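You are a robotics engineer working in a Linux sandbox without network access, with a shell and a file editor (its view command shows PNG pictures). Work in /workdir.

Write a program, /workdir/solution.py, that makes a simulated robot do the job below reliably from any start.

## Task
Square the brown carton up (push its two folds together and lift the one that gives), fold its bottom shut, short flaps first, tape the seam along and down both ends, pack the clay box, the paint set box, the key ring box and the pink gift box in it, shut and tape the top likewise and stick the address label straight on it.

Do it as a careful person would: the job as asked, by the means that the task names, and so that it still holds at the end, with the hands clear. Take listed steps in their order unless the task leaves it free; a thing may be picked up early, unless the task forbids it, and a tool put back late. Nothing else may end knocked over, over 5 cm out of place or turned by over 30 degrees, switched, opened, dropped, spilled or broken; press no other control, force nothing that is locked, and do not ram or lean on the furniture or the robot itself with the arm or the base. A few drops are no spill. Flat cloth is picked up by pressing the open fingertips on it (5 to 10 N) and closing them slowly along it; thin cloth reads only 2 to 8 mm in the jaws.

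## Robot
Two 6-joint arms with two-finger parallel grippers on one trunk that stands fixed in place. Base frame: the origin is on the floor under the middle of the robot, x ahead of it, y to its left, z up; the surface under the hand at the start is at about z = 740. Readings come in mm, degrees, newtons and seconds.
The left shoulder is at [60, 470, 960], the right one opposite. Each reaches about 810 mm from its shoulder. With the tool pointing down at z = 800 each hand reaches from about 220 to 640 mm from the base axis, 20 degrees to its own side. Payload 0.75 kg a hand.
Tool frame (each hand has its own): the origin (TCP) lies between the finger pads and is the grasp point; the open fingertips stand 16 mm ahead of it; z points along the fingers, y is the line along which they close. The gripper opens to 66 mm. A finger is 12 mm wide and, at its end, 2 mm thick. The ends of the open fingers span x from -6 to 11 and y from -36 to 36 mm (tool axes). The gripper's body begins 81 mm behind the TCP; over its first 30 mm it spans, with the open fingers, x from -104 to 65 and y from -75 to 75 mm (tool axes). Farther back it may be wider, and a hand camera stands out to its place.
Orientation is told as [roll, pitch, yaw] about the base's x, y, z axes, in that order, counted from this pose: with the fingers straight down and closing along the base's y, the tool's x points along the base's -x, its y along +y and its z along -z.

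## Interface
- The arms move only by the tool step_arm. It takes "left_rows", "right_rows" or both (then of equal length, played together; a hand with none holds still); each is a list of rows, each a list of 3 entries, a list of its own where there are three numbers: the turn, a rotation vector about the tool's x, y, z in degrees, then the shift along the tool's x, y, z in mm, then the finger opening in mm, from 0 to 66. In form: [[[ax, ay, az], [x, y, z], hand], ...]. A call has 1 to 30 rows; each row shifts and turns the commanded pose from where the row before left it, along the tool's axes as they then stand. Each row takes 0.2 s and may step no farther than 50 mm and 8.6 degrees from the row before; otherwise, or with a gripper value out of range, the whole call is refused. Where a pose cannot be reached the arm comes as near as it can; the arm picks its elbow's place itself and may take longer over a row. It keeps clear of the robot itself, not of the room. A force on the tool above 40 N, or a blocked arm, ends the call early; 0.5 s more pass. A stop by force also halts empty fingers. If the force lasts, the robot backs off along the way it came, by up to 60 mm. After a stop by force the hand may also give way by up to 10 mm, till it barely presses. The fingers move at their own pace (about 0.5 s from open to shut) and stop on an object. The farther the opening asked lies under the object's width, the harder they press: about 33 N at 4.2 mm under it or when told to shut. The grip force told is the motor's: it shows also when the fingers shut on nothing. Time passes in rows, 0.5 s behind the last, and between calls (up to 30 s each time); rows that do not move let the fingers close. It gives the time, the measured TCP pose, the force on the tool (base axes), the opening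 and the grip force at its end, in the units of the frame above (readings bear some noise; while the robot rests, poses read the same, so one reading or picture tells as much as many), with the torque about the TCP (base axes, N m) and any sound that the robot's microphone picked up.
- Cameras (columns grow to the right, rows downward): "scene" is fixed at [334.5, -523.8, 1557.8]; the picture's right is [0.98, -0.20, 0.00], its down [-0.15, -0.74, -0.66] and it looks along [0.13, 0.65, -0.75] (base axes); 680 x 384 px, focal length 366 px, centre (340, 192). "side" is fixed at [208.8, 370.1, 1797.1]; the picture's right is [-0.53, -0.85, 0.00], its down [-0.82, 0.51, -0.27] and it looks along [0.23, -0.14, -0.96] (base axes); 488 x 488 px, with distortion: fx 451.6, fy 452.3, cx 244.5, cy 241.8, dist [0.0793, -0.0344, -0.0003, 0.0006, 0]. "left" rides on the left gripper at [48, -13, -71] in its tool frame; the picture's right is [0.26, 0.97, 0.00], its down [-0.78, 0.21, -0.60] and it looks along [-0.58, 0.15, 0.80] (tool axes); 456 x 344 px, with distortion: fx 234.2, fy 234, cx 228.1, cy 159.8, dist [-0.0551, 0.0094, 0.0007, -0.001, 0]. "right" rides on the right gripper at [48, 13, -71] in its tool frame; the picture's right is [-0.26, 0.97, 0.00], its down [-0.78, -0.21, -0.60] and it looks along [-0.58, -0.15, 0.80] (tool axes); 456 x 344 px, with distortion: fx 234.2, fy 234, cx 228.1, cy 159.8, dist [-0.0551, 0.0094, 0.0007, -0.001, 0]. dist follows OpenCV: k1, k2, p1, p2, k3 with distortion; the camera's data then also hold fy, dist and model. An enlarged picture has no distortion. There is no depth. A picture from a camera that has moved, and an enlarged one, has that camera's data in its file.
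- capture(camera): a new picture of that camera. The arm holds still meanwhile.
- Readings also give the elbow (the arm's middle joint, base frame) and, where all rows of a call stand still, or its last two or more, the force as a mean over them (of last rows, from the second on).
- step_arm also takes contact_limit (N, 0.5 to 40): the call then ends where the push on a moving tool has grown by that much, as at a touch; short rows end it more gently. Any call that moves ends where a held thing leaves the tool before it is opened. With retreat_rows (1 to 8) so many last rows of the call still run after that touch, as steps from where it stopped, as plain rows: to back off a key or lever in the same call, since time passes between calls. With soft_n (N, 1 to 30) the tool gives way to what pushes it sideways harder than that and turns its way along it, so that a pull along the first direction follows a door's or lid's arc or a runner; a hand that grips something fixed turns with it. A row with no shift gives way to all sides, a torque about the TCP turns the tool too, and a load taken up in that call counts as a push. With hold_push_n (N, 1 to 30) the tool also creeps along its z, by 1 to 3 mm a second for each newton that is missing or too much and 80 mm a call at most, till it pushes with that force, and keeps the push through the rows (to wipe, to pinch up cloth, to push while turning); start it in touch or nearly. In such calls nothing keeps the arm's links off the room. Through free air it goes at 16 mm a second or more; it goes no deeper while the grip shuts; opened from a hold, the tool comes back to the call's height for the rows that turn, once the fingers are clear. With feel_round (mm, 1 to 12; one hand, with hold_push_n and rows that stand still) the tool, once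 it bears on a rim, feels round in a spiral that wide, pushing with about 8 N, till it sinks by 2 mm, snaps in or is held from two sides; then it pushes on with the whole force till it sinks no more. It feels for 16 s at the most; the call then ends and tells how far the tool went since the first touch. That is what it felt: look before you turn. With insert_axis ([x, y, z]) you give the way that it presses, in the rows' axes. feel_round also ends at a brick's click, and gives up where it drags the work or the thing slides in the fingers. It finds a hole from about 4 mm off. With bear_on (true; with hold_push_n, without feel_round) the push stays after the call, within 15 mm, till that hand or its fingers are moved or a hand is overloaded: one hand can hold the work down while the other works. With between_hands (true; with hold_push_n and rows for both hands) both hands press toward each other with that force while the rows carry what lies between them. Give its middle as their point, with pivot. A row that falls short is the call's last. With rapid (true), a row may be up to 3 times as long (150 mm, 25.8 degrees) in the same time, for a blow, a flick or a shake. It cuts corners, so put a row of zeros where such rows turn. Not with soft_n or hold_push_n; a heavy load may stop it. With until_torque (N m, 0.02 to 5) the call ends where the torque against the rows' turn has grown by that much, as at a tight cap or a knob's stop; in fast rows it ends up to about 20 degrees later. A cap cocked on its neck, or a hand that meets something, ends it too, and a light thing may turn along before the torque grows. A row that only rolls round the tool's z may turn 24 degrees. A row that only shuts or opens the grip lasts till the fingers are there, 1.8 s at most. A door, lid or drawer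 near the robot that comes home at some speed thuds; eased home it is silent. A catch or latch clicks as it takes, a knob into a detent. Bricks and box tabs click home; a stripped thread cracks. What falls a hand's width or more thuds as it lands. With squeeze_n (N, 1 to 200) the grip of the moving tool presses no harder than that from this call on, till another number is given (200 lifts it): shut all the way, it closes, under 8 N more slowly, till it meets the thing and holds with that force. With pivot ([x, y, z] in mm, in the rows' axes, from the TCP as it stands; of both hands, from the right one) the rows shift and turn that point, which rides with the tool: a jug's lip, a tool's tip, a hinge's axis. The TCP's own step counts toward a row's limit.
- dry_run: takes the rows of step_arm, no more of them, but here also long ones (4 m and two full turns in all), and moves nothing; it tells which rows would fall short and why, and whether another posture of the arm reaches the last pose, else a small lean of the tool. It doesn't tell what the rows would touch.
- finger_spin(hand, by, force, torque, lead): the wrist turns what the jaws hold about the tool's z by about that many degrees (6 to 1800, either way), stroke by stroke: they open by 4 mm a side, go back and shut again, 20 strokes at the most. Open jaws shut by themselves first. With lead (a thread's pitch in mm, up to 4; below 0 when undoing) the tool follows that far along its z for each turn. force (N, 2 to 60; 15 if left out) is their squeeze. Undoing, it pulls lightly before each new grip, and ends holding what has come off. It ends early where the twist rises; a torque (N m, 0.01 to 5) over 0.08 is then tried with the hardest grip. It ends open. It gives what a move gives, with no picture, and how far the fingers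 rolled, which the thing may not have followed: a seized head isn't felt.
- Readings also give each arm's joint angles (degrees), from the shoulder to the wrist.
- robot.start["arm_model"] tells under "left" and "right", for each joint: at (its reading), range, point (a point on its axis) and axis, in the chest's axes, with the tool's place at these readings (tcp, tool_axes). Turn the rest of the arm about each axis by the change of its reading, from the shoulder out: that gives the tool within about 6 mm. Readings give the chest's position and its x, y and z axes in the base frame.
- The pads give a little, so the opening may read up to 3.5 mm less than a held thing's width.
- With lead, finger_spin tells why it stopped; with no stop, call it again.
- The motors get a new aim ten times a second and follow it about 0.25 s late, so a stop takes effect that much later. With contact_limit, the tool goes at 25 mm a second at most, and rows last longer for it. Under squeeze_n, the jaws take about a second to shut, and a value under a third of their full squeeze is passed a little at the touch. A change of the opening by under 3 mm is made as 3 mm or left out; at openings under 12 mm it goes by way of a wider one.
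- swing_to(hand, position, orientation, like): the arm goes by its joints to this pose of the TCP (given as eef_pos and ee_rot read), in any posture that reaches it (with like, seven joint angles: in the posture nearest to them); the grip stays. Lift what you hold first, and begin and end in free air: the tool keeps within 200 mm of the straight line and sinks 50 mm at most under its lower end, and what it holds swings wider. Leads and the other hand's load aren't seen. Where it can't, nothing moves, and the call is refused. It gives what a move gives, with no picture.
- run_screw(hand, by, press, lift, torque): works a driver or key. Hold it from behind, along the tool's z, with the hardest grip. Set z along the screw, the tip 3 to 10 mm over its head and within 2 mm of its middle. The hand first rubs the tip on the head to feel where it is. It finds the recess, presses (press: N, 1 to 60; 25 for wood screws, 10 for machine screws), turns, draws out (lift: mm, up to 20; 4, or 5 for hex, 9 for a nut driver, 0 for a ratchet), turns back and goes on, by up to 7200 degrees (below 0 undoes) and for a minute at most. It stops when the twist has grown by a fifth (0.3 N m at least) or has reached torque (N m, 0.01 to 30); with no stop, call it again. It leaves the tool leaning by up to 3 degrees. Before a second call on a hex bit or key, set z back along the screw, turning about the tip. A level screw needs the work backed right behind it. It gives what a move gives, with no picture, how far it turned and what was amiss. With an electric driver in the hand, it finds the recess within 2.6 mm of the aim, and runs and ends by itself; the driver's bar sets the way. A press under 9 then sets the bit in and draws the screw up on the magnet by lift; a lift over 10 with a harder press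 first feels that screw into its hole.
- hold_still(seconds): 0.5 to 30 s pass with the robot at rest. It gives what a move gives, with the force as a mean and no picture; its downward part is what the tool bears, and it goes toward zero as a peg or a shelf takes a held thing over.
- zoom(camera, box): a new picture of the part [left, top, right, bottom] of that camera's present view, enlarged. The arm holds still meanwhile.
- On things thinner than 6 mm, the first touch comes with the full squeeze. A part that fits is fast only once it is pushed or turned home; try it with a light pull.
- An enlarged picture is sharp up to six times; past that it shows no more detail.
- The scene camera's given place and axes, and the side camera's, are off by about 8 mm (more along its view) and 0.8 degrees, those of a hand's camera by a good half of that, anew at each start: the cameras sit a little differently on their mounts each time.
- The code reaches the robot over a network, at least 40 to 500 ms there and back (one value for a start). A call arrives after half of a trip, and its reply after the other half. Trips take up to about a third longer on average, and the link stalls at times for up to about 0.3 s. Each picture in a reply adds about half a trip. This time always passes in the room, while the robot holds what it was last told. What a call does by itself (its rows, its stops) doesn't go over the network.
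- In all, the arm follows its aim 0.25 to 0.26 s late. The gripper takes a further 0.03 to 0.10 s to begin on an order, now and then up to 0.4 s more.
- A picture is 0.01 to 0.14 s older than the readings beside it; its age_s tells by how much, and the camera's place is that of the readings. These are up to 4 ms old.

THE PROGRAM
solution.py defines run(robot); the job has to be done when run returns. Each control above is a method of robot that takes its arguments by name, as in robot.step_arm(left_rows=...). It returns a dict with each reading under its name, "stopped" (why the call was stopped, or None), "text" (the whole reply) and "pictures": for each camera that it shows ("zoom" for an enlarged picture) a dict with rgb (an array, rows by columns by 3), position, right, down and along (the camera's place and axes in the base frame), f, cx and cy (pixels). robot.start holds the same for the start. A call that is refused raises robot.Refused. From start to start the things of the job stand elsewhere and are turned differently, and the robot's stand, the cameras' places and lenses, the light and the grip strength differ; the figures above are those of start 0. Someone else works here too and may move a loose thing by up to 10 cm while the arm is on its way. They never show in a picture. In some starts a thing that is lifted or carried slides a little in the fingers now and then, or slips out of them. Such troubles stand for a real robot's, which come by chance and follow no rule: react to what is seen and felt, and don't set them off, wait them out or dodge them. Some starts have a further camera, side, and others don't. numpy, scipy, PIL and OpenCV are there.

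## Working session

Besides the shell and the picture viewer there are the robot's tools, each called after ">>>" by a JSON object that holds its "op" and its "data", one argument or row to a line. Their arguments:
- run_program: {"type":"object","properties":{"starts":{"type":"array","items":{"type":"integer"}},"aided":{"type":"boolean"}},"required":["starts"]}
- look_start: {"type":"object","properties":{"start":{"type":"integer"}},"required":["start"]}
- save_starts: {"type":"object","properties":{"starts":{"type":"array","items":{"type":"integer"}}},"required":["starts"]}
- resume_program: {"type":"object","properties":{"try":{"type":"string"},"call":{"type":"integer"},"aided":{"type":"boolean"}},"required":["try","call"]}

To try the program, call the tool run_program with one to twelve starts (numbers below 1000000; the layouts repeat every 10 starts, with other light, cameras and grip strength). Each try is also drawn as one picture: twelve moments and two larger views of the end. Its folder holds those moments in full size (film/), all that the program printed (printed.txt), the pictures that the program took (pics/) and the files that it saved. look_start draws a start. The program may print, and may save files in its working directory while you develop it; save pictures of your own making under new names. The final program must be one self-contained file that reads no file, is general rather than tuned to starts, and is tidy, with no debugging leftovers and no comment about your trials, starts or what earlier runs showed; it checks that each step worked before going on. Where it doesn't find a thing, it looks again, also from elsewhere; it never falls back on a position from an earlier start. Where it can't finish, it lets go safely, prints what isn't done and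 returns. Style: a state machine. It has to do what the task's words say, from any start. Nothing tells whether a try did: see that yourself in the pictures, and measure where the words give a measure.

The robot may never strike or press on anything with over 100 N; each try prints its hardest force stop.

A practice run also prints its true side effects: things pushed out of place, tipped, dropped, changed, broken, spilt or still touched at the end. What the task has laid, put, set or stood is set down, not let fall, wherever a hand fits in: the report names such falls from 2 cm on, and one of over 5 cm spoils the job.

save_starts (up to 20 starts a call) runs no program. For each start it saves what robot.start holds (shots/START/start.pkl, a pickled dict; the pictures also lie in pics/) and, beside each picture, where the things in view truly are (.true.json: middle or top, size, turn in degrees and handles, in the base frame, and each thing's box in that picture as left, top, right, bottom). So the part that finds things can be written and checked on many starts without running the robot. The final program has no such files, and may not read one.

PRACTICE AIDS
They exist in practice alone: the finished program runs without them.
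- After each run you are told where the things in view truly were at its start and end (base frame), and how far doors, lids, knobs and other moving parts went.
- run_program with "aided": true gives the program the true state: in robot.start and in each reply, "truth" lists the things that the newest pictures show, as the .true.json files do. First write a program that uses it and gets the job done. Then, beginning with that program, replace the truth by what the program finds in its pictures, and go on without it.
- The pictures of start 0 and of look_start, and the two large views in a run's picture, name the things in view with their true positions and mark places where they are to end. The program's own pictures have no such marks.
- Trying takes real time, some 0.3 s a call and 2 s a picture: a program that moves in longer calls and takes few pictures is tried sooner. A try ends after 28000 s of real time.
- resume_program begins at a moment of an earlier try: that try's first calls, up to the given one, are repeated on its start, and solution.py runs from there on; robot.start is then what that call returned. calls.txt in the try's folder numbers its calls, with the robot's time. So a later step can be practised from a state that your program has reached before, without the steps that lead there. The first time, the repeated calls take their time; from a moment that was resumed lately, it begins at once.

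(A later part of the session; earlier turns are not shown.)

```bash
cd /workdir/dev; sed -n 1,420p src/g_job.py
```

```text
# ----------------------------------------------------------------------------------------------------- the job

GOALS = SQUARED, BOTTOM, PACKED, TOP, LABELLED = ('square the carton up', 'shut and tape its bottom', 'pack the boxes',
                                                  'shut and tape its top', 'stick the label on')
CARTON = 'carton'
BOXES = (CLAY, PAINT, KEYS, GIFT)
SLOTS = {CLAY: (34, 7, 8), PAINT: (-33, 7, -8), GIFT: (34, 43, 0), KEYS: (-33, 39, 0)}  # aside, floor, the hand's tilt
WALL_PUSH = 5.6  # with which the tape is pressed on to the end walls
GIVING = (0, .5, 2, 4.5, 7.5), (0, 2.7, 8.7, 16.3, 23.5)  # how far the gun prises the jaws open, and turns in them
LABEL_ASIDE = -18  # from the seam
SIGHTS = ((120, 40, 90), (180, 40, 120), (200, 40, -120), (60, 55, 30), (100, 40, -90), (140, 40, -60),
          (140, 40, -30), (80, 40, 90), (80, 40, 120))  # bearing, slope and spin of the left camera in calibrating


def check(condition, complaint):
    if not condition:
        raise Trouble(complaint)


class Job(Rig):
    """Each state does one step, checks it and returns the next state."""

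    def __init__(self, robot):
        super().__init__(robot)
        self.carton = None
        self.or_else = ()  # how the carton lies if it has not been stood up
        self.place = {}  # of the things: x, y, heading, height
        self.tries = 0  # how often the present step has failed
        self.aside = 0  # how far from the middle of the folds the hands take the flat carton
        self.table_error = np.zeros(2)  # how much too high each hand takes the table to be
        self.front = None  # the table reaches at least this near to the robot
        self.home = None  # where the tape gun belongs
        self.grasp = None  # of the tape gun, while it is held
        self.snug = None  # the jaws' opening while the gun hangs straight
        self.label_error = None  # how far the label in the hand is shifted and turned
        self.resumption = None  # the state to go on with after a mishap
        self.unpacked = list(BOXES)
        self.done = set()
        self.state = self.calibrate

    # ---- knowing where things are

    def expect(self, carton, *or_else):
        self.carton, self.or_else = carton, or_else
        self.obstacles[CARTON] = carton.block

    def note(self, name, x):
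        self.place[name] = x
        self.obstacles[name] = room_taken(name, x)

    def find(self, name, side, near, reach, views=(), distance=330):
        """Find a thing in the views given; look again from other sides until it is plain to see."""
        views = list(views)
        for bearing, slope in ((180, 85), (200, 55), (140, 60), (250, 65), (100, 70), (None, None)):
            if views:
                result = locate(views, name, near, reach)
                if result.share > .6 and result.count > 45 and result.doubt[:2].max() < 2:
                    return self.note(name, result.x)
                if result.share > .4:
                    near = result.x
            if slope:
                views += self.look(side, vec(*near[:2], KINDS[name].height), bearing * -MIRROR[side], slope, distance)
        raise Trouble(f'the {name} is not to be seen')

    def see_carton(self, *others, sides=SIDES):
        """Measure the carton, which is as expected or like one of the others, though perhaps shifted."""
        guesses, views = (self.carton, *others, *self.or_else), []
        middle = self.carton.block.centre + Z * self.carton.block.half[2] / 2
        for bearing, slope, enough in ((125, 62, .53), (170, 50, .47), (85, 50, .42)):
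            for side in sides:
                views += self.look(side, middle, bearing * -MIRROR[side], slope, 390)
            views += self.close_ups(middle, 520)
            results = {stance: locate_carton(views, [guess for guess in guesses if guess.stance == stance])
                       for stance in {guess.stance for guess in guesses}}
            stance, result = max(results.items(), key=lambda item: item[1].share + .05 * (item[0] == self.carton.stance))
            if result.share > enough and result.doubt[:2].max() < 2:
                self.expect(Carton(stance, *result.x))
                return self.carton
        raise Trouble('the carton is not to be seen')

    # ---- getting ready

    def calibrate(self):
        self.obstacles = {'things': Block((500, 0, TABLE + 40), (500, 1300, 90))}
        self.park(*SIDES)
        views = [self.picture(name) for name in self.fixed]
        ahead = (SHOULDER[LEFT] + SHOULDER[RIGHT]) / 2 + vec(370, 100, 0)
        x = search(views, lying_carton, [vec(*ahead[:2], a, 2) for a in range(60, 121, 6)], kraft, 160, 13)
        x = fit(views, lying_carton, x, (30, 30, 8, .01), kraft, (20, 12, 8, 6)).x
        middle = Carton(LYING, *x).block.centre
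        views = self.close_ups(middle, 520)
        for side in SIDES:
            m = -MIRROR[side]
            for bearing, slope, spin in SIGHTS:
                try:
                    self.go(side, self.viewpoint(side, middle + Y * 15 * m, bearing * m, slope, spin * m, 400))
                except Unreachable:
                    continue
                views.append(self.picture(side))
            self.park(side)
        result = self.fit_errors(views, x)
        check(result.share > .75, 'the pictures of the flat carton do not agree')
        self.expect(Carton(LYING, *result.x[:3], 2))
        return self.survey

    def survey(self):
        for side, names, y in ((LEFT, BOXES + (BOARD,), 420), (RIGHT, (LABEL, GUN), -340)):
            middle = vec(self.carton.centre[0] + 20, y, TABLE + 30)
            views = []
            for along, bearing in ((-70, 180), (70, 180), (0, 230)):
                views += self.look(side, middle + Y * along, bearing * -MIRROR[side], 85 - abs(bearing - 180) / 2, 370)
            for name in names:
                self.find(name, side, middle - X * 60 * (name == GUN), 190, views)
            self.park(side)
        del self.obstacles['things']
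        self.front = max(self.place[GUN][0] - 101, self.carton.centre[0] - 130)
        self.home = self.place[GUN]
        return self.slide

    # ---- squaring up

    def elbow_room(self, pairs):
        blocks = [block for name, block in self.obstacles.items() if name not in (CARTON, GUN)]
        return min(clearance(pose, blocks) for pair in pairs for pose in pair)

    def opened_place(self, aside):
        """Where the carton is to lie once it is open."""
        places = [Carton(LYING, max(395, self.front + 90), self.place[LABEL][1] + dy, 90, 2) for dy in range(270, 229, -8)]
        return max(places, key=lambda place: min(14, self.elbow_room(chisels(place, a, aside) for a in (60, 100))))

    def room_to_open(self, flat, goal, aside):
        """How far the card and both hands stay from all else if the carton is squared up from this place."""
        rim = flat.block.centre + lattice(-flat.block.half, flat.block.half, 25) @ flat.block.R.T
        return min([self.elbow_room(opening_path(flat, goal, aside, (2, 20, 35)) + [chisels(flat, 2, aside, 7)])]
                   + [block.distance(rim).min() + 4 for block in self.blocks(but=(CARTON, GUN))[1:]])

    def slide(self):
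        """Drag the flat carton to where both hands have room at its folds."""
        flat = self.see_carton(*[self.carton.folded(skew=skew) for skew in (2, 25, 50, 75)])
        if flat.skew > 65:
            return self.stand_up
        opened = {aside: self.opened_place(aside) for aside in (0, -15, -30)}

        def room(place, aside):
            return self.room_to_open(place, opened[aside], aside)

        self.aside = max(opened, key=lambda aside: min(room(flat, aside), 10) + aside / 30)
        if room(flat, self.aside) > 5 or flat.skew > 18:
            return self.square
        places = [(Carton(LYING, x, flat.centre[1] + dy, turn, 2), aside) for aside in (0, -30) for turn in (82, 90, 98)
                  for x in np.arange(max(345, self.front + 30), flat.centre[0] + 15, 12) for dy in range(-36, 37, 9)]
        goal, aside = max(places, key=lambda place: min(room(*place), 16)
                          - norm((place[0].numbers - flat.numbers)[:3] * (1, 1, 2)) / 60)
        if room(goal, aside) < room(flat, self.aside) + 3:
            return self.square
        for side, pose in zip(SIDES, pressers(flat, 0, 60)):
            self.go(side, pose)
        self.move_both(pressers(flat, 0, 8), pressers(flat, 10), step=8)
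        self.move_both(pressers(flat.toward(goal, .1), 10, 0, flat), pressers(goal, 10, 0, flat), step=5, turn=1)
        self.move_both(pressers(goal, 0, 3), pressers(goal, 0, 60), step=12)
        self.expect(goal)
        return self.slide

    def chisel_edges(self):
        return np.array([self.arm[side].point(edge) for side, edge in zip(SIDES, CHISEL_EDGES)])

    def part_walls(self):
        """Start the flat carton opening. Its walls part only if the fingertips bear at the height of the hinges."""
        flat, aside = self.carton, self.aside

        def span():
            return norm(np.subtract(*self.chisel_edges()))

        def let_go(complaint):
            self.move_both(chisels(flat, 2, aside, 2, lifts, 0), chisels(flat, 2, aside, 7, lifts + 60, 0), step=8)
            raise Trouble(complaint)

        self.move_both(chisels(flat, 2, aside, 7, (8, 2), 0), step=12)
        self.move_both(chisels(flat, 2, aside, 7, (-4, -12), 0), step=2.5)
        self.table_error = self.chisel_edges()[:, 2] - TABLE - (1.9, .5)
        lifts = self.table_error + (0, (-.4, -1.6, .8)[self.tries % 3])
        self.move_both(chisels(flat, 2, aside, 7, lifts + (2, 3), 0), chisels(flat, 2, aside, 6, lifts, 0), step=3)
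        self.settle(*SIDES, within=1)
        self.move_both(chisels(flat, 2, aside, -2.5, lifts, 0), chisels(flat, 2, aside, -2.5, lifts, .3), step=2)
        if span() < LENGTH + WIDTH - 7:
            let_go('a fingertip has missed its fold')
        self.move_both(chisels(flat, 2, aside, 0, lifts))
        closed = span()
        self.move_both(*[chisels(flat, angle, aside, 0, lifts) for angle in (2.5, 3, 3.5, *range(4, 22))])
        if closed < LENGTH + WIDTH - 12 or not 3 < closed - span() < 16:
            self.move_both(*[chisels(flat, angle, aside, 0, lifts, .3 + angle / 60) for angle in range(20, 1, -2)])
            let_go('the walls did not part')

    def square(self):
        """Push the folds together, lift the one that gives, and bend the walls past square so that they stay open."""
        flat, goal, aside = self.carton, self.opened_place(self.aside), self.aside
        first = flat.skew if flat.skew > 7 else 2
        for side, pose in zip(SIDES, chisels(flat, first, aside, 7, (60, 60), 0)):
            self.go(side, pose)
        if first == 2:
            self.part_walls()
        else:
            self.move_both(chisels(flat, first, aside, 7, self.table_error, 0), step=8)
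            self.settle(*SIDES)
            self.move_both(chisels(flat, first, aside, -2, self.table_error, .3), step=2)
        self.move_both(*opening_path(flat, goal, aside, np.arange(max(first, 20) + 2, 102, 2.5), self.table_error))
        self.shift(LEFT, goal.t * 12 + Z * 12, goal.t * 30 + Z * 60, goal.t * 70 + Z * 70, step=12)
        self.move(RIGHT, *[chisels(goal, angle, aside)[1] for angle in (*range(104, 133, 4), *range(128, 99, -4))])
        self.move(RIGHT, *[chisels(goal, angle, aside, 2, (0, -3), 0)[1] for angle in range(96, 71, -3)], step=4)
        self.shift(RIGHT, Z * 50 - goal.t * 40)
        self.expect(goal.folded(skew=74))
        return self.slide

    def stand_up(self):
        """Pinch the top wall by its bottom flap and tip the tube on end, bottom up."""
        lying = self.carton
        goal = Carton(UPTURNED, max(385, self.front + 60), 32, 108, 74)
        start = lying.point(70 - WIDTH * cos(lying.skew), -47, TABLE + CARD + WIDTH * sin(lying.skew) + CARD / 2)
        end = goal.point(70 - WIDTH / 2 * cos(goal.skew), WIDTH / 2 * sin(goal.skew) + CARD / 2, goal.short_hinge - 1)

        def hand(point, pitch, jaw, carton=lying):
            return placed(point, axes_zx(carton.w * cos(pitch) - Z * sin(pitch), carton.t), jaw)

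        self.park(RIGHT)
        self.go(LEFT, hand(start - lying.w * 110 + Z * 60, 18, 44))
        self.move(LEFT, *[hand(start - lying.w * back, pitch, 44) for back, pitch in ((95, 18), (22, 15), (0, 7))], step=12)
        self.grip(LEFT, 0)
        check(1 < self.left.opening < 8, 'the wall is not between the fingers')
        self.expect(goal, lying, lying.folded(skew=35))
        path = []
        for share in np.linspace(0, 1, 18):
            pitch = 7 + 83 * share
            point = (start + (end - start) * share) * (1, 1, 0) + Z * (TABLE + 14 + 172 * sin(pitch) + 150 * cos(pitch))
            path.append(hand(point, pitch, 0, lying.toward(goal, share)))
        self.move(LEFT, *path, step=12, turn=4)
        self.move(LEFT, hand(end, 90, 0, goal), step=4)
        self.grip(LEFT, 24)
        self.move(LEFT, hand(end + Z * 40, 90, 24, goal),
                  placed(end + Z * 100 + goal.t * 20, axes_zx(leaning(goal.t, 20), goal.t)), step=10)
        return self.true_up

    def true_up(self):
        """Twist the skewed tube past square, so that it springs back to nearly square."""
        carton = self.see_carton(self.carton.folded(skew=84))
        if carton.stance == LYING:
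            return self.slide
        if carton.skew > 81:
            self.done.add(SQUARED)
            return self.crease
        for side, pose in zip(SIDES, end_holders(carton, carton.skew, 36)):
            self.go(side, raised(side, pose, 105))
        self.move_both([pose.shifted(Z * 60) for pose in end_holders(carton, carton.skew, 36)],
                       end_holders(carton, carton.skew, 36), *[end_holders(carton, carton.skew, 0)] * 3, step=12)
        check(all(1 < arm.opening < 8 for arm in self.arm.values()), 'an end wall is not between the fingers')
        self.move_both(end_holders(carton, 120, 0), end_holders(carton, 90, 0), turn=3)
        out = [pose.shifted(Z * 60) for pose in end_holders(carton, 90, 36)]
        self.move_both(*[end_holders(carton, 90, 36)] * 3, out, [raised(*hand, 45) for hand in zip(SIDES, out)], step=12)
        self.expect(carton.folded(skew=84))
        return self.true_up

    # ---- folding an end shut

    def taping_place(self):
        label = self.place[LABEL]
        return Carton(self.carton.stance, max(420, self.front + 68), label[1] + 218, 141, *self.carton.numbers[3:])

    def crease(self):
        """Fold both short flaps right against their walls, so that they stay flat, and carry the carton to the tape."""
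        carton, goal = self.carton, self.taping_place()
        for side, pose in zip(SIDES, straddlers(carton, -52, -55)):
            self.go(side, raised(side, pose, 50))
        way = ((-48, -55), (-38, -55), (-10, -48), (6, -30), (9, 0), (9, 32))
        self.move_both(*[straddlers(carton, inside, depth) for inside, depth in way], step=9)
        self.move_both(*[straddlers(carton, 4, 32, 0)] * 4)
        check(all(4.5 < arm.opening < 14 for arm in self.arm.values()), 'a short flap is not folded against its wall')
        self.move_both(*[straddlers(carton.toward(goal, k), 4, 32 - 4 * (k < 1), 0) for k in np.linspace(0, 1, 9)],
                       step=9, turn=3)
        out = straddlers(goal, 9, -10)
        self.move_both(*[straddlers(goal, 9, 32)] * 3, out, [raised(*hand, 80, 20) for hand in zip(SIDES, out)], step=12)
        self.expect(goal.folded(100, carton.flaps[1], 100, carton.flaps[3]))
        return self.shut

    def shut(self):
        """Fold both long flaps down, and hand them over to the left hand alone."""
        carton = self.see_carton()
        first = min(carton.flaps[1], carton.flaps[3])
        ready = folders(carton, first - 17, 88) if first < -25 else folders(carton, first, 62, 24)
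        for side, pose in zip(SIDES, ready):
            self.go(side, raised(side, pose, 50, 12))
        self.move_both(ready, step=12)
        self.move_both(folders(carton, first, 65 if first < -25 else 50, 4), step=6)
        self.move_both(*[folders(carton, angle, np.interp(angle, (-55, -24), (65, 50)), -2, min(9, 2 + (angle - first) / 3.5))
                         for angle in np.append(np.arange(first + 4, 90, 4), 92)])
        check(max(arm.point(TIP)[2] for arm in self.arm.values()) < carton.top + 9, 'the long flaps do not go down')
        self.move(LEFT, *[folders(carton, angle)[0] for angle in range(85, 10, -10)])
        self.shift(LEFT, carton.w * 20 + Z * 35)
        self.expect(carton.folded(100, 40, 100, 90))
        carton = self.see_carton(sides=(LEFT,))
        self.go(LEFT, seam_holder(carton, 32, 88))
        self.move(LEFT, seam_holder(carton, 32, 43), seam_holder(carton, 10, 24, 5), seam_holder(carton, 0, 6, 9),
                  seam_holder(carton, 0, 2, 24), step=6)
        self.shift(RIGHT, ZERO, Z * 40 - carton.w * 60)
        self.expect(carton.folded(100, 90, 100, 90))
        check(self.left.point(TIP)[2] < carton.top + 8, 'the long flaps are not held shut')
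        return self.fetch_gun

    # ---- taping

    def hold_gun(self, grasp):
        self.grasp, arm = grasp, self.right
        arm.spot, arm.load = grasp.point(ROLLER), (GUN_MASS, grasp.point(GUN_CENTRE))
        arm.held = np.column_stack([grasp.point(GUN_BALLS[:, :3]), GUN_BALLS[:, 3]])

    def roll(self, *stops, step=6, turn=2.5):
        self.move(RIGHT, *[taping(self.carton, self.grasp, *stop) for stop in stops], step=step, turn=turn)
        check(16 < self.right.opening < 32, 'the tape gun has left the hand')

    def roller_height(self):
        return self.right.point(self.right.spot)[2] - self.carton.top

    def see_grasp(self, views, spread):
        """Measure how the gun sits in the hand."""
        hand = self.right.pose

        def model(x):
            gun = Grasp(*x).gun
            return posed(HANDLE_AND_TAPE, hand.p + hand.R @ gun.p, hand.R @ gun.R)

        result = fit(views, model, self.grasp._replace(give=0), spread, amber, (45, 28, 16, 9, 5, 3, 3), step=4)
        check(result.share > .35, 'the tape gun is not to be seen in the hand')
        self.hold_gun(Grasp(*result.x[:3]))

    def see_seam(self):
        """Find the dark line between the flaps in a picture of the left hand, which looks along it."""
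        view, carton = self.picture(LEFT), self.carton
        s, w = np.arange(-100, 21, 6.), np.arange(-30, 30.1, .5)
        light = view.sample(brightness, view.project(carton.point(s[:, None, None], w[:, None], carton.top)))
        light = np.nan_to_num(light, nan=255) / np.median(np.nan_to_num(light, nan=255), 1)[:, None]
        dark = light.min(1) < .75
        if dark.sum() > 10:
            line, misses = np.polyfit(s[dark], w[light.argmin(1)][dark], 1, full=True)[:2]
            if misses < dark.sum():
                self.expect(Carton(carton.stance, *carton.point(0, line[1], 0)[:2],
                                   carton.heading - heading((1, line[0])), *carton.numbers[3:]))
        return view

    def gun_path(self, place, grasp, lift):
        """The way to rear the gun up, from the heading nearest to its own with which the wrist can take it."""
        for yaw in np.arange(place[2], place[2] - 25, -1):
            path = propping(place, yaw, grasp, lift)
            if all(self.right.postures(pose, 1, 4) for pose in path):
                return path
        raise Unreachable('the hand cannot turn to the tape gun')

    def fetch_gun(self):
        self.find(GUN, RIGHT, self.place[GUN], 130)
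        path = self.gun_path(self.place[GUN], PICK, 1)
        self.go(RIGHT, path[0].shifted(Z * 70).having(jaw=50))
        self.move(RIGHT, path[0].having(jaw=50), step=8)
        self.settle(RIGHT)
        self.grip(RIGHT, 0)
        check(18 < self.right.opening < 25, 'the handle is not between the fingers')
        del self.obstacles[GUN]
        self.right.load = (.4, NIP)
        self.move(RIGHT, *path[1:], step=12)
        self.hold_gun(Grasp())
        self.shift(RIGHT, Z * 60, step=12)
        self.play({RIGHT: joint_path(self.right, [self.right.posture, GUN_UP, GATES[1]], 0, 30, 5)})
        self.swing(RIGHT, GATES[-1])
        return self.tape_first_end

    def carry_gun(self, *stop):
        q = self.right.solve(taping(self.carton, self.grasp, *stop), GATES[-1])
        self.play({RIGHT: joint_path(self.right, [self.right.posture, q], 0, 30, 5)})

    def press_wall(self, end, first, last):
        """Press the tape on to an end wall at spots from the first height and lean to the last, zigzag over its middle."""
        inward, s, sag, rips = -self.carton.t * end, 124, 0, 0

        def press(*stops, step=3):
            self.roll(*[((s + off) * end, height + sag, lean * end, inward * push, 0, aside) for off, push in stops],
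                      step=step, turn=2)
            self.hold_gun(self.grasp._replace(give=-end * np.interp(self.right.opening - self.snug, *GIVING)))

        height, lean, aside = *first, 0
        press((19, 0), step=8)
        for height, lean, aside in np.column_stack([np.linspace(first, last, 6), (4, -4) * 3]):
            press((6, 0), (1, 2))
            for _ in range(3):
                sag = np.clip(sag - .6 * (self.roller_height() - height), -10, 12)
                press((0, WALL_PUSH))
                rips += self.heard('rip')
                lacking = WALL_PUSH - self.right.pressing(inward)
                s = np.clip(s - 1.5 * lacking, 116, 132)
                if lacking < .5 and abs(self.roller_height() - height) < 4:
                    break
            self.shift(RIGHT, -inward * 6)
        self.shift(RIGHT, Z * 4 - inward * 8)
        self.hold_gun(self.grasp._replace(give=0))
        check(rips, 'no tape came off on an end wall')

    def tape_first_end(self):
        self.carry_gun(-160, 40, -20)
        self.snug = self.right.opening
        self.see_grasp([self.see_seam()], (6, 8, 4, .1))
        self.press_wall(-1, (-47, 54), (-13, 62))
        self.roll((-140, 14, -50, ZERO, -6), (-135, 32, -25, ZERO, -10), (-110, 34, 0, ZERO, -10))
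        return self.tape_seam

    def tape_seam(self):
        self.see_grasp([self.see_seam()], (5, .1, .1, .1))
        carton = self.carton
        self.roll((-97, 22, 0), (-97, 9, 0, -Z * 8), step=3)
        height = self.roller_height()
        self.roll((-97, height, 0, -Z * 12), (-14, height, 0, -Z * 12), step=5)
        self.shift(LEFT, ZERO, Z * 40, Z * 20 + carton.w * 170)
        self.roll((0, height, 0, -Z * 12), (110, height, 27, -Z * 12), step=5)
        self.roll(*[(105, height, 48 - 2 * push, -Z * push) for push in np.arange(9.5, 4, -.7)])
        self.go(LEFT, top_holder(carton, 35).shifted(carton.w * 40))
        self.move(LEFT, top_holder(carton, 8))
```

```bash
cd /workdir/dev; sed -n 420,699p src/g_job.py
```

```text
        self.move(LEFT, top_holder(carton, 8))
        self.move(LEFT, top_holder(carton, 2, 24), step=5)
        self.roll((104, 30, 45), (140, 30, 60))
        return self.tape_last_end

    def tape_last_end(self):
        self.press_wall(1, (-13, 72), (-47, 62))
        self.roll((144, 0, 54), (190, 45, 42, ZERO, -5), step=8)
        self.shift(LEFT, ZERO, Z * 50)
        self.park(LEFT)
        self.roll((150, 50, 10, ZERO, -8), step=20, turn=4)
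        return self.return_gun

    def return_gun(self):
        arm, home = self.right, self.home
        self.hold_gun(self.grasp._replace(give=0))
        path = self.gun_path(home, self.grasp, 2)[::-1]
        self.play({RIGHT: joint_path(arm, [arm.posture, GATES[-1]], 0, 30, 5)})
        self.swing(RIGHT, GATES[1])
        above = arm.solve(path[0].shifted(Z * 60), GUN_UP)
        self.play({RIGHT: joint_path(arm, [arm.posture, GUN_UP, above], 0, 30, 5)})
        self.move(RIGHT, path[0], step=10)
        arm.load, arm.held, arm.spot = (.4, NIP), EMPTY, TIP
        self.move(RIGHT, *path[1:], step=12)
        arm.load, self.grasp = NO_LOAD, None
        self.note(GUN, home)
        self.grip(RIGHT, 50)
        self.shift(RIGHT, Z * 80)
        return self.inspect_tape

    def tape_gaps(self):
        """The number of spots along the seam and down the ends that are no warmer in colour than the card beside them."""
        carton = self.see_carton(self.carton.folded(100, 45, 100, 45))
        views = self.close_ups(carton.point(0, 0, carton.top), 400)
        for side, end in zip(SIDES, (1, -1)):
            views += self.look(side, carton.point(85 * end, 0, carton.top - 10), heading(carton.t * end - carton.w * .6), 45, 270)
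        spots = [(carton.point(s, 0, carton.top), Z) for s in np.linspace(-100, 100, 12)]
        spots += [(carton.point(113.5 * end, 0, carton.top - down), carton.t * end) for end in (1, -1) for down in (14, 31, 48)]
        gaps = 0
        for spot, out in spots:
            across = spot + np.outer((-12, -7, 7, 12, -48, -40, 40, 48), carton.w)
            warm = [view.sample(warmth, view.project(across)) for view in views if unit(view.pose.p - spot) @ out > .25]
            excess = [w[:4].mean() - np.median(w[4:]) for w in warm if np.isfinite(w).all()]
            gaps += bool(excess) and max(excess) < .05
        return gaps

    def inspect_tape(self):
        self.find(GUN, RIGHT, self.home, 130)
        check(not self.tape_gaps(), 'the tape has gaps')
        self.done.add(BOTTOM if self.carton.stance == UPTURNED else TOP)
        return self.flip if self.carton.stance == UPTURNED else self.fetch_label

    # ---- packing

    def flip(self):
        """Turn the carton over between the hands, in the air."""
        carton = self.see_carton()
        place = Carton(UPTURNED, max(392, self.front + 55), 32, carton.heading)
        low = TABLE + 77

        def check_hold():
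            left, right = (arm.pose.p - arm.aim.p for arm in (self.left, self.right))
            check((right - left) @ carton.w < 13, 'the carton is not between the hands')

        for side, pose, bent in zip(SIDES, flippers(carton, 870, 0, 25, 45, 0), (1, -1)):
            self.go(side, pose, bent)
        self.move_both(flippers(carton, 846, 0, 28, 25, 0), flippers(carton, 842, 0, 28, 3, 0), step=6)
        self.move_both(flippers(carton, 842, 0, 28, 0, 4), flippers(carton, 842, 0, 28), step=2)
        self.move_both(flippers(carton, 870, 0, 20), flippers(place, 938, 0, 0), step=10, turn=3)
        check_hold()
        self.expect(Carton(UPRIGHT, *place.numbers[:3]))
        self.move_both(*[flippers(place, 938, turn, 0) for turn in (45, 90, 135, 180)], turn=5)
        check_hold()
        self.move_both(flippers(place, 890, 180, 15), flippers(place, low + 13, 180, 27), step=10, turn=3)
        self.move_both(flippers(place, low, 180, 27), step=3)
        self.move_both(flippers(place, low, 180, 27, 2, 0), flippers(place, low + 13, 180, 27, 30, 0), step=5)
        self.move_both(flippers(place, low + 80, 180, 20, 60, 0))
        return self.spread

    def spread(self):
        """Bend the long flaps outward, to make room for the hand."""
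        if self.carton.stance == UPTURNED:
            return self.flip
        carton = self.see_carton(self.carton.folded(0, -55, 0, -55))
        if max(carton.flaps[1], carton.flaps[3]) < -40:
            return self.take_box
        for side, pose in zip(SIDES, spreaders(carton, 9, 105)):
            self.go(side, pose)
        self.move_both(spreaders(carton, 16, 60), step=12)
        self.move_both(*[spreaders(carton, angle, 52, np.clip(1 - angle / 4, 0, 7)) for angle in range(5, -121, -5)])
        self.move_both(*[spreaders(carton, angle) for angle in range(-110, -30, 10)])
        self.move_both([arm.aim.shifted(Z * 60) for arm in self.arm.values()])
        self.expect(carton.folded(0, -55, 0, -55))
        return self.spread

    def box_grip(self, name):
        """The pose from which to take a box across its width, with the most room for the fingers."""
        (x, y, yaw, _), (length, width, height) = self.place[name], SIZES[name]
        on_board = self.obstacles[BOARD].distance(vec(x, y, TABLE + 4)) < 0
        top = vec(x, y, TABLE + 9 * on_board + height + 1)
        others = [self.obstacles[other] for other in self.obstacles if other not in (name, BOARD)]
        homeward = unit((SHOULDER[LEFT] + Y * 100 - top) * (1, 1, 0))
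        ways = [rot(Z, yaw + turn) @ X for turn in range(0, 360, 90 if length == width else 180)]
        poses = [Pose(top, axes_zx(leaning(way, 12), way), min(66, width + 16)) for way in ways]
        poses = [pose for pose in poses if self.left.postures(pose.shifted(Z * 60), 1, 6)]
        check(poses, f'the {name} is out of reach')
        return max(poses, key=lambda pose: min(clearance(pose, others), 3) + pose.R[:, 0] @ homeward)

    def take_box(self):
        if not self.unpacked:
            self.done.add(PACKED)
            return self.true_up
        name = self.unpacked[0]
        self.park(RIGHT)
        self.find(name, LEFT, self.place[name], 130)
        pick = self.box_grip(name)
        self.go(LEFT, pick.shifted(Z * 70).having(jaw=66))
        self.move(LEFT, pick.shifted(Z * 34), step=10)
        kind, found = KINDS[name], self.place[name]
        now = fit([self.picture(LEFT)], kind.at, found, (4, 4, 2, 1), kind.colour, (9, 5, 3, 3), step=3)
        if now.share < .4 or norm((now.x - found)[:2]) > 7:
            self.shift(LEFT, Z * 70)
            return self.take_box
        self.move(LEFT, pick.shifted((now.x - found)[:3] * (1, 1, 0)), step=6)
        self.settle(LEFT)
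        self.grip(LEFT, 0)
        check(abs(self.left.opening - SIZES[name][1] + 1) < 5, f'the {name} is not between the fingers')
        self.left.held = np.array([(x, 0, 18, 34) for x in (-30, 0, 30)], float)
        del self.obstacles[name]
        self.shift(LEFT, Z * 60, step=10)
        return self.put_box

    def put_box(self):
        """The two long boxes go on the carton's floor, the two small ones on those; all keep clear of the short flaps."""
        name, carton = self.unpacked[0], self.carton
        (_, width, height), (aside, floor, tilt) = SIZES[name], SLOTS[name]
        put = Pose(carton.point(0, aside - .3 * tilt, TABLE + floor + height + 5 + .4 * abs(tilt)),
                   rot(carton.t, -tilt) @ axes_zx(leaning(carton.t, 12), carton.t), 0)
        self.go(LEFT, put.shifted(Z * (985 - put.p[2])))
        self.move(LEFT, put.shifted(Z * 32))
        try:
            self.move(LEFT, put, step=5)
        except Stopped:
            check(self.left.pose.p[2] < put.p[2] + 26, f'the {name} does not go down')
        self.unpacked.pop(0)
        self.left.held = EMPTY
        self.grip(LEFT, width + 8)
        self.shift(LEFT, Z * 30 - carton.w * tilt / 2, Z * (930 - put.p[2]), step=12)
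        self.see_carton(sides=(LEFT,))
        return self.take_box

    # ---- the label

    def fetch_label(self):
        carton = self.see_carton()
        self.find(LABEL, RIGHT, self.place[LABEL], 130)
        x, y, yaw, _ = self.place[LABEL]
        way = rot(Z, yaw) @ X
        pinch = label_holder(vec(x, y, KINDS[LABEL].height + 4) - way * 57, yaw, 30, 26)
        self.go(RIGHT, pinch.shifted(Z * 40 - way * 45), -1)
        self.move(RIGHT, pinch.shifted(Z * 10 - way * 30), step=10)
        self.settle(RIGHT)
        self.move(RIGHT, pinch, step=5)
        self.settle(RIGHT)
        self.grip(RIGHT, 0)
        self.shift(RIGHT, Z * 12 - way * 5, Z * 23 - way * 7, step=4)
        self.shift(RIGHT, Z * 25 - way * 18, Z * 50, step=6)
        return self.see_label

    def label_hand(self, s, height, jaw=0):
        """The right hand's pose with the label's held edge at this place over the carton."""
        carton, (shift, twist) = self.carton, self.label_error
        return label_holder(carton.point(s, LABEL_ASIDE, carton.top + height) - shift, carton.heading - 180 - twist, 24, jaw)

    def see_label(self):
        """Measure how the label hangs from the fingers."""
        carton, self.label_error = self.carton, (ZERO, 0)
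        self.move(RIGHT, self.label_hand(36, 110), self.label_hand(36, 95))
        self.settle(RIGHT)
        middle = carton.point(0, LABEL_ASIDE, carton.top + 60)
        views = self.look(LEFT, middle, 70, 60, 330) + self.close_ups(middle, 300)
        wanted = vec(*carton.point(36, LABEL_ASIDE, 0)[:2], carton.heading - 180, carton.top + 95, 15)
        starts = [wanted + np.eye(5)[2] * turn for turn in range(-24, 25, 8)]
        result = fit(views, hanging_label, search(views, hanging_label, starts, white, 24, 4), (8, 8, 8, 4, 6), white, step=5)
        check(result.share > .4, 'the label is not in the hand')
        self.label_error = (result.x - wanted)[[0, 1, 3]], (result.x - wanted)[2]
        self.move(RIGHT, self.label_hand(36, 72), step=6)
        self.settle(RIGHT)
        return self.lay_label

    def lay_label(self):
        """Set the label's free edge on the carton, and lay the rest down after it."""
        stops = (38, 58), (44, 42), (50, 28), (53, 14), *[(54, 14, 14)] * 3
        self.move(RIGHT, *[self.label_hand(*stop) for stop in stops], step=5)
        out = -unit(self.right.aim.R[:, 2] * (1, 1, 0))
        self.shift(RIGHT, out * 22 + Z * 6, out * 10 + Z * 20, step=6)
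        return self.press_label

    def press_label(self):
        """Dab the label down from end to end; a stroke would drag the carton along."""
        carton = self.carton
        R = axes_zy(leaning(rot(Z, 30) @ carton.t, 32), Z)

        def hand(s, height, push=0):
            return placed(carton.point(s, LABEL_ASIDE, carton.top + height), R, 0, -Z * push)

        dabs = [hand(s, *stop) for s in np.linspace(46, -52, 7) for stop in ((9,), (1, 5), (1, 5), (9,))]
        self.move(RIGHT, hand(55, 30), *dabs, hand(-30, 90), step=17, turn=7)
        views = [self.picture(LEFT)] + self.close_ups(carton.point(0, 0, carton.top), 300)
        wanted = vec(*carton.point(-3, LABEL_ASIDE, 0)[:2], carton.heading, carton.top)
        result = fit(views, KINDS[LABEL].at, wanted, (8, 8, 8, 2), white, step=5)
        if result.share > .5 and abs(result.x[2] - carton.heading) < 6:
            self.done.add(LABELLED)

    # ---- after a mishap

    def withdraw(self, side):
        """Open a hand that carries nothing, and draw it back until it has room."""
        arm = self.arm[side]
        self.grip(side, min(66, arm.opening + 20))
        for way in [Z * 10] + [Z * 8 - arm.aim.R[:, 2] * 30] * 4 + [Z * 30] * 4:
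            if self.space(side, arm.jaw).room(arm.posture) > 15:
                return
            if arm.postures(arm.aim.shifted(way), np.sign(arm.posture[4])):
                self.shift(side, way, step=8)

    def recover(self):
        """Get the hands clear, and go back to a state that begins with a look."""
        for side, name in ((RIGHT, GUN), (LEFT, self.unpacked and self.unpacked[0])):
            arm = self.arm[side]
            if arm.has_dropped:
                self.note(name, vec(*arm.pose.p[:2], *self.place[name][2:]))
                arm.load, arm.held, arm.spot, self.grasp = NO_LOAD, EMPTY, TIP, None
        if len(self.left.held):
            self.shift(LEFT, Z * max(0, 985 - self.left.aim.p[2]), step=10)
            return self.put_box
        if self.grasp:
            if self.right.posture[4] < 0:
                s = (self.right.point(self.right.spot) - self.carton.centre) @ self.carton.t
                self.shift(RIGHT, self.carton.t * np.sign(s) * 15 * (abs(s) > 110), Z * max(0, 45 - self.roller_height()))
            self.withdraw(LEFT)
            self.park(LEFT)
            return self.return_gun
        for side in (RIGHT, LEFT):
            self.withdraw(side)
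        self.park(*SIDES)
        return self.resumption

    def let_go(self):
        """Set down what is still held, and leave the hands clear."""
        for side, arm in self.arm.items():
            with suppress(Trouble):
                if len(arm.held):
                    self.shift(side, Z * (TABLE + 20 - arm.aim.p[2]), step=5, contact_limit=12)
            with suppress(Trouble):
                self.withdraw(side)

    def run(self):
        back_to = {self.square: self.slide, self.stand_up: self.true_up, self.crease: self.true_up, self.flip: self.spread,
                   self.put_box: self.take_box, self.see_label: self.fetch_label, self.lay_label: self.press_label}
        back_to.update(dict.fromkeys((self.fetch_gun, self.tape_first_end, self.tape_seam, self.tape_last_end,
                                      self.return_gun, self.inspect_tape), self.shut))
        visits, failures = Counter(), Counter()
        while self.state:
            state, step = self.state, (self.state, len(self.done), len(self.unpacked))
            visits[step] += 1
            self.tries = failures[step]
            if self.tries > 4 or visits[step] > 14:
                self.let_go()
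                break
            try:
                self.state = state()
            except Trouble as trouble:
                print(f'{state.__name__}: {trouble}')
                failures[step] += 1
                if state != self.recover:
                    self.resumption = back_to.get(state, state)
                self.state = self.recover
        undone = [goal for goal in GOALS if goal not in self.done]
        print('Not done: ' + '; '.join(undone) if undone else 'All done.')
```

```bash
cd /workdir/dev; cat src/f_hands.py src/b_arm.py
```

```text
# ------------------------------------------------------------------------------ where the hands go on the carton

CHISEL_EDGES = vec(0, -2, 16), vec(0, -33, 16)


def raised(side, pose, height, lean=15):
    """The pose with its fingertips higher, leaning toward the shoulder to stay in reach."""
    tip = pose.p + pose.R @ TIP
    return placed(tip + Z * height, rot(np.cross(Z, SHOULDER[side] - tip), lean) @ pose.R, pose.jaw, ZERO)


def pressers(carton, push, lift=0, came_from=None):
    """Both hands' open fingertips on the flat carton; they lean into the way that they have come."""
    R, poses = rot(Z, carton.heading - 90) @ DOWN, []
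    for s in (30, -180):
        way = carton.point(s, 0, 0) - (came_from or carton).point(s, 0, 0)
        poses.append(placed(carton.point(s, 0, TABLE + 9 + lift), R, 66, way * 3 / max(norm(way), 8) - Z * push))
    return poses


def chisels(carton, angle, aside, off=0., lifts=(0., 0.), effort=1.):
    """The left fingers, shut, at the fold on the table; one right finger in the notch of the fold that rises."""
    def by_angle(angles, values):
        return np.interp(angle, angles, values)

    square = rot(Z, carton.heading - 90)
    along = carton.t * by_angle((20, 35, 60, 90, 104, 115), (17, 9, 6, 2.5, 2, 0)) * effort
    down = Z * by_angle((15, 35, 60, 90, 130), (0, 3, 9, 14, 12)) * effort
    notch = carton.point(-LENGTH / 2 - WIDTH * cos(angle) - 1.5 * sin(angle) - off, aside,
                         TABLE + CARD + WIDTH * sin(angle) + lifts[1])
    return (placed(carton.point(LENGTH / 2 + off, aside, TABLE + by_angle((20, 30, 60), (2.5, 5.5, 9.5)) + lifts[0]),
                   square @ rot(X, -by_angle((65, 100), (28, 41))) @ DOWN, 0, -along, spot=CHISEL_EDGES[0]),
            placed(notch, square @ rot(X, by_angle((8, 45, 90), (15, 40, 45))) @ DOWN, 66, along - down,
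                   spot=CHISEL_EDGES[1]))


def opening_path(flat, goal, aside, angles, lifts=(0., 0.)):
    """The chisels at each angle, while the carton is taken from where it lay to the goal."""
    start = max(34, flat.skew)
    return [chisels(flat.toward(goal, ramp(angle, start, start + 38)), angle, aside, 0, lifts) for angle in angles]


def on_flap(hinge, out, angle, radius, off):
    """A point `off` outside a flap that is folded inward by the angle; `out` is its wall's outward direction."""
    return hinge + out * (off * cos(angle) - radius * sin(angle)) + Z * (radius * cos(angle) + off * sin(angle))


def end_holders(carton, skew, jaw):
    """Both hands round the short flaps, their tips on the end walls, which they turn to the skew."""
    R = rot(Z, skew - 90) @ axes_zx(leaning(-carton.w, 13), -carton.w)
    return [placed(carton.point(end * (LENGTH + CARD) / 2, 0, carton.short_hinge - 6), R, jaw) for end in (1, -1)]


def straddlers(carton, inside, depth, jaw=66):
    """Both hands astride the end walls, their middles `inside` them and their tips `depth` under the hinges."""
    R = axes_zx(leaning(-carton.w, 13 if carton.flaps[3] > -30 else 20), -carton.w)
    return [placed(carton.point(end * (LENGTH / 2 - inside), 18, carton.short_hinge - depth), R, jaw) for end in (1, -1)]


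def folders(carton, angle, radius=50, off=0, push=0):
    """Both hands' shut fingertips on the long flaps."""
    lean = np.interp(angle, (0, 90), (29, 42))
    poses = []
    for side in (1, -1):
        out = carton.w * side
        R = axes_zy(leaning(carton.t * side, 25) * cos(lean) - out * sin(lean), carton.w)
        point = on_flap(carton.point(-15, 76.75 * side, carton.long_hinge), out, angle, radius, off + 5.5)
        poses.append(placed(point, R, 0, -push * (out * cos(angle) + Z * sin(angle))))
    return poses


def seam_holder(carton, aside, height, push=0):
    """The open left hand with a fingertip on each long flap."""
    return placed(carton.point(42, aside, carton.top + height), axes_zx(leaning(carton.t, 35), carton.t), 66, -Z * push)


def top_holder(carton, height, push=0):
    """The shut left fingers on the middle of the taped carton, from behind, clear of the gun."""
    way = rot(Z, -66) @ carton.t
    return placed(carton.point(-5, 15, carton.top + height), axes_zx(leaning(way, 42), way), 0, -Z * push)


def flippers(carton, z, turn, pitch, off=0, push=8):
    """The shut left fingers as a pivot on the back wall; the open right ones on the front wall turn the carton."""
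    w = carton.w
    R = rot(w, turn - 160) @ axes_zx(w, -Z)
    return (placed(carton.point(0, 82.5 + off, z), axes_zx(-w - .75 * carton.t - .6 * Z, -Z), 0, -w * push),
            placed(carton.point(0, -78.5 - off - 6 * sin(pitch), z), R @ rot(Y, -pitch * np.sign(R[2, 0])), 66, w * push))


def spreaders(carton, angle, radius=52, push=0):
    """Both hands' open fingertips on the inside of the long flaps."""
    return [placed(on_flap(carton.point(0, 75 * side, carton.long_hinge), out, angle, radius, -7),
                   axes_zx(leaning(out, np.interp(angle, (-60, 0), (30, 22))), -carton.w), 66,
                   push * (out * cos(angle) + Z * sin(angle)))
            for side in (1, -1) for out in [carton.w * side]]


# ------------------------------------------------------------------------------------- the tape gun and the label

NIP = vec(0, 0, 8)  # where the gun's handle lies between the pads
GUN_BALLS = np.array([(190, -28, 0, 36), (157, -18, 0, 38), (84, 25, 0, 66), (14, 0, 0, 30), (-86, 0, 0, 24)], float)
GUN_MASS, GUN_CENTRE = .66, vec(70, 16.5, -3)
GUN_UP = vec(5, 10, 80, 84, 60, -95)  # a posture on the way to the gates in which the gun keeps hanging


class Grasp(NamedTuple):
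    """How the gun sits in the hand: turned about the pads' axis, slid along and into the jaws, and prising them open."""
    slant: float = 83.
    slid: float = -2.
    deep: float = -11.
    give: float = 0.

    @property
    def gun(self):
        R = rot(Y, self.slant) @ np.column_stack([Z, -Y, X]) @ rot(Z, self.give)
        return Pose(NIP - R @ vec(self.slid, 0, self.deep), R)

    def point(self, in_gun):
        return self.gun.p + in_gun @ self.gun.R.T

    def hand(self, roller, R, push=ZERO):
        """The hand's pose for the gun's roller at a point, with the gun's axes R."""
        return placed(roller, R @ self.gun.R.T, 0, push, spot=self.point(ROLLER))


PICK = Grasp(86, 0, -15)


def propping(place, yaw, grasp, lift):
    """The gun is too long to be lifted level, so it is reared up with its roller on the table until it hangs."""
    stages = np.array([(0, 0, yaw, 0, 0), (16, -3, -21, -21, -30), (37, 16, -24, -37, -35), (53, 41, -32, -51, -33),
                       (73, 62, -33, -65, -36)])
    start, path = vec(*place[:2], TABLE) + rot(Z, yaw) @ ROLLER, []
    for stage in np.linspace(0, 4, 21):
        pitch, roll, turn, dx, dy = (np.interp(stage, range(5), column) for column in stages.T)
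        R = rot(Z, turn) @ rot(Y, pitch) @ rot(X, roll)
        lowest = np.append(-12.5 * unit(R[2, :2] - (1e-3, 0)), -29)
        path.append(grasp.hand(start + vec(dx, dy, lift * min(1, 3 * stage) - R[2] @ lowest), R))
    return path


def taping(carton, grasp, s, height, lean, push=ZERO, roll=0, aside=0):
    """The roller over the seam; the gun leans toward the left end, and when it leans far it is square to the end walls."""
    yaw = (carton.skew - 90) * ramp(abs(lean), 30, 50)
    R = rot(carton.t, roll) @ rot(Z, yaw) @ axes_zx(-carton.w, leaning(carton.t, lean))
    return grasp.hand(carton.point(s, aside, carton.top + height), R, push)


def label_holder(edge, heading, slope, jaw):
    """The right fingers round the end of a label that leaves its edge with this heading and slopes down."""
    R = rot(Z, heading) @ rot(Y, slope)
    return placed(edge + R @ vec(11, -8, 0), axes_zy(R @ rot(Z, 30) @ X, R @ Z), jaw)

# ----------------------------------------------------------------------------------------------------- control

SOFTNESS = vec(.75, .17, .11, .5, .4, 4.)  # degrees that a joint gives per N m
STICTION = vec(.08, .72, .28, .08, .14, .12)  # degrees that a moving joint trails its command
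STAND_EDGE, WRIST_FLOOR = 255, 903.5  # behind this x, the robot takes its wrists no lower than this z
NO_LOAD, EMPTY = (0., ZERO), np.zeros((0, 4))


class Arm:
    """One arm in true coordinates. Its commands lead the aim by what weight, push and friction will take away."""

    def __init__(self, side, reply):
        self.side = side
        self.offset = np.zeros(6)  # true joint angles less the readings
        self.seat = np.zeros(6)  # how far its base is turned and shifted
        self.load = NO_LOAD  # kg, and its centre in the tool frame
        self.spot = TIP  # where the push acts, tool frame
        self.held = EMPTY  # balls round what the hand carries, tool frame
        self.jaw = 66.
        self.read(reply)
        self.adopt()

    def read(self, reply):
        self.reading = np.delete(np.array(reply[self.side + '_joint angles'], float), 2)
        self.opening = reply[self.side + '_opening']

    @property
    def q(self):
        return self.reading + self.offset

    @property
    def pose(self):
        return self.at(self.q)

    @property
    def has_dropped(self):
        return len(self.held) and self.opening < 15

    def at(self, q):
        return seated(self.side, forward(self.side, q), self.seat)

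    def point(self, spot):
        return self.pose.p + self.pose.R @ spot

    def adopt(self):
        """Take the place where the arm is for its aim; its command is then known only roughly."""
        self.posture, self.way, self.bias = self.q, np.zeros(6), np.zeros(6)
        self.aim = self.pose.having(jaw=self.jaw, push=ZERO)
        self.command, self.adrift = self.lead(), True

    def torques(self):
        axes, elbow, wrist, R = chain(self.side, self.posture)
        shoulder, p = SHOULDER[self.side], wrist + R[:, 2] * HAND
        pivots = np.array([shoulder, shoulder, elbow, wrist, wrist, wrist])
        masses = ((.79, shoulder + (elbow - shoulder) * .67, 2), (.32, elbow + (wrist - elbow) * .35, 3),
                  (.41, elbow + (wrist - elbow) * .85, 4), (.665, wrist + R[:, 2] * 90.5, 6),
                  (self.load[0], p + R @ self.load[1], 6))
        torque = -(axes * np.cross(p + R @ self.spot - pivots, self.aim.push)).sum(1)
        for mass, centre, joints in masses:
            torque[:joints] += (axes * np.cross(centre - pivots, -Z * 9.81 * mass)).sum(1)[:joints]
        return torque / 1000

    def lead(self):
        q = self.posture - self.offset - SOFTNESS * self.torques() + STICTION * self.way + self.bias
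        pose = forward(self.side, q)
        wrist = pose.p - pose.R[:, 2] * HAND
        return pose.shifted(Z * max(0, WRIST_FLOOR - wrist[2]) * (wrist[0] < STAND_EDGE))

    def pressing(self, way):
        """The force with which the hand presses in a level direction, told by how far the first joint gives."""
        lever = MIRROR[self.side] * np.cross(self.point(self.spot) - SHOULDER[self.side], way)[2] / 1000
        return self.aim.push @ way - (self.q - self.posture)[0] / SOFTNESS[0] / lever

    def postures(self, pose, bent=None, margin=0):
        return [q for q in inverse(self.side, seated(self.side, pose, self.seat, back=True))
                if joint_margin(q - self.offset) > margin and (bent is None or q[4] * bent > 0)]

    def solve(self, pose, near=None):
        postures = self.postures(pose)
        if not postures:
            raise Unreachable(f'the {self.side} hand cannot reach {pose.p.round()}')
        return nearest(postures, self.posture if near is None else near)

    def check(self, path):
        q = self.posture
        for pose in path:
            q, before = self.solve(pose, q), q
            if np.abs(q - before).max() > 40:
                raise Unreachable(f'the {self.side} wrist would flip at {pose.p.round()}')

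    def row(self, pose):
        """The step_arm row that moves the aim on to this pose."""
        q = self.solve(pose)
        self.way = np.clip(self.way + (q - self.posture) / .12, -1, 1)
        self.posture, self.aim, self.jaw = q, pose, pose.jaw
        old, new = self.command, self.lead()
        turn, shift = rotvec(old.R.T @ new.R), old.R.T @ (new.p - old.p)
        turn *= min(1, 8.5 / (norm(turn) + 1e-9))
        shift *= min(1, 49.5 / (norm(shift) + 1e-9))
        self.command = Pose(old.p + old.R @ shift, old.R @ from_rotvec(turn))
        return [turn.round(4).tolist(), shift.round(3).tolist(), float(pose.jaw)]

    def line(self, poses, step, turn, start=None):
        """Poses, one a row, along straight lines through the given ones."""
        path, a = [], start or self.aim
        for b in poses:
            b = filled(b, a)
            path += between(a, b, rows_between(a, b, step, turn))
            a = b
        return path


def filled(pose, before):
    return pose.having(jaw=before.jaw if pose.jaw is None else pose.jaw,
                       push=before.push if pose.push is None else pose.push)


def rows_between(a, b, step, turn):
    return max(1, math.ceil(max(norm(b.p - a.p) / step, norm(rotvec(b.R @ a.R.T)) / turn, norm(b.push - a.push) / 5)))


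def between(a, b, rows):
    v = rotvec(b.R @ a.R.T)
    return [Pose(a.p + (b.p - a.p) * k, from_rotvec(v * k) @ a.R, b.jaw, a.push + (b.push - a.push) * k)
            for k in np.arange(1, rows + 1) / rows]


class Arms:
    """Both arms, moved through the robot's calls."""

    def __init__(self, robot):
        self.robot = robot
        self.reply = robot.start
        self.arm = {side: Arm(side, robot.start) for side in SIDES}
        self.left, self.right = self.arm[LEFT], self.arm[RIGHT]

    def call(self, name, **arguments):
        try:
            reply = getattr(self.robot, name)(**arguments)
        except self.robot.Refused as refusal:
            raise Unreachable(f'{name} was refused: {refusal}') from None
        if 'time_s' in reply:
            self.reply = reply
            for arm in self.arm.values():
                arm.read(reply)
            if reply['stopped'] or 'out of reach' in reply['text']:
                for arm in self.arm.values():
                    arm.adopt()
                raise Stopped(reply['stopped'] or 'out of reach')
        return reply

    def heard(self, sound):
        return any(sound in line.split('heard')[1] for line in self.reply['text'].split('\n') if 'heard' in line)

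    def play(self, paths, **options):
        for side, path in paths.items():
            self.arm[side].check(path)
        count = max(map(len, paths.values()))
        for first in range(0, count, 30):
            rows = range(first, min(count, first + 30))
            self.call('step_arm', **options, **{side + '_rows': [self.arm[side].row(path[min(i, len(path) - 1)])
                                                                for i in rows] for side, path in paths.items()})

    def move(self, side, *poses, step=20, turn=6, **options):
        self.play({side: self.arm[side].line(poses, step, turn)}, **options)

    def move_both(self, *pairs, step=20, turn=6, **options):
        """Both hands pass each pair of poses (left, right) at the same time."""
        paths, last = {LEFT: [], RIGHT: []}, (self.left.aim, self.right.aim)
        for pair in pairs:
            pair = [filled(b, a) for a, b in zip(last, pair)]
            rows = max(rows_between(a, b, step, turn) for a, b in zip(last, pair))
            for side, a, b in zip(SIDES, last, pair):
                paths[side] += between(a, b, rows)
            last = pair
        self.play(paths, **options)

    def shift(self, side, *shifts, **options):
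        """Move on by each shift in turn, without pushing."""
        aim = self.arm[side].aim.having(push=ZERO)
        self.move(side, *[aim.shifted(total) for total in np.cumsum(shifts, 0)], **options)

    def grip(self, side, jaw, **options):
        self.play({side: [self.arm[side].aim.having(jaw=jaw)] * 3}, **options)

    def swing(self, side, q):
        """Go by the joints to a posture. This also tells the robot the whole command anew."""
        arm = self.arm[side]
        arm.way, arm.bias = np.clip((q - arm.q) / 2, -1, 1), np.zeros(6)
        arm.posture, arm.aim = q, arm.at(q).having(jaw=arm.jaw, push=ZERO)
        arm.command = arm.lead()
        rpy = Rotation.from_matrix(arm.command.R @ DOWN).as_euler('xyz', degrees=True)
        try:
            self.call('swing_to', hand=side, position=arm.command.p.round(2).tolist(),
                      orientation=rpy.round(3).tolist(), like=np.insert(q - arm.offset, 2, 0).round(1).tolist())
        except Unreachable:
            arm.adopt()
            raise
        arm.adrift = False

    def settle(self, *sides, within=1.2):
        """Take up what is left between aim and reading while the hands are in free air."""
        for _ in range(3):
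            astray = [self.arm[side] for side in sides if norm(self.arm[side].pose.p - self.arm[side].aim.p) > within]
            if not astray:
                return
            for arm in astray:
                error = arm.posture - arm.q
                off = np.abs(error) > vec(.08, .1, .1, .25, .25, .5)
                arm.bias[off] += .8 * error[off]
                arm.way[off] = np.sign(error[off])
            self.play({arm.side: [arm.aim] for arm in astray})
```

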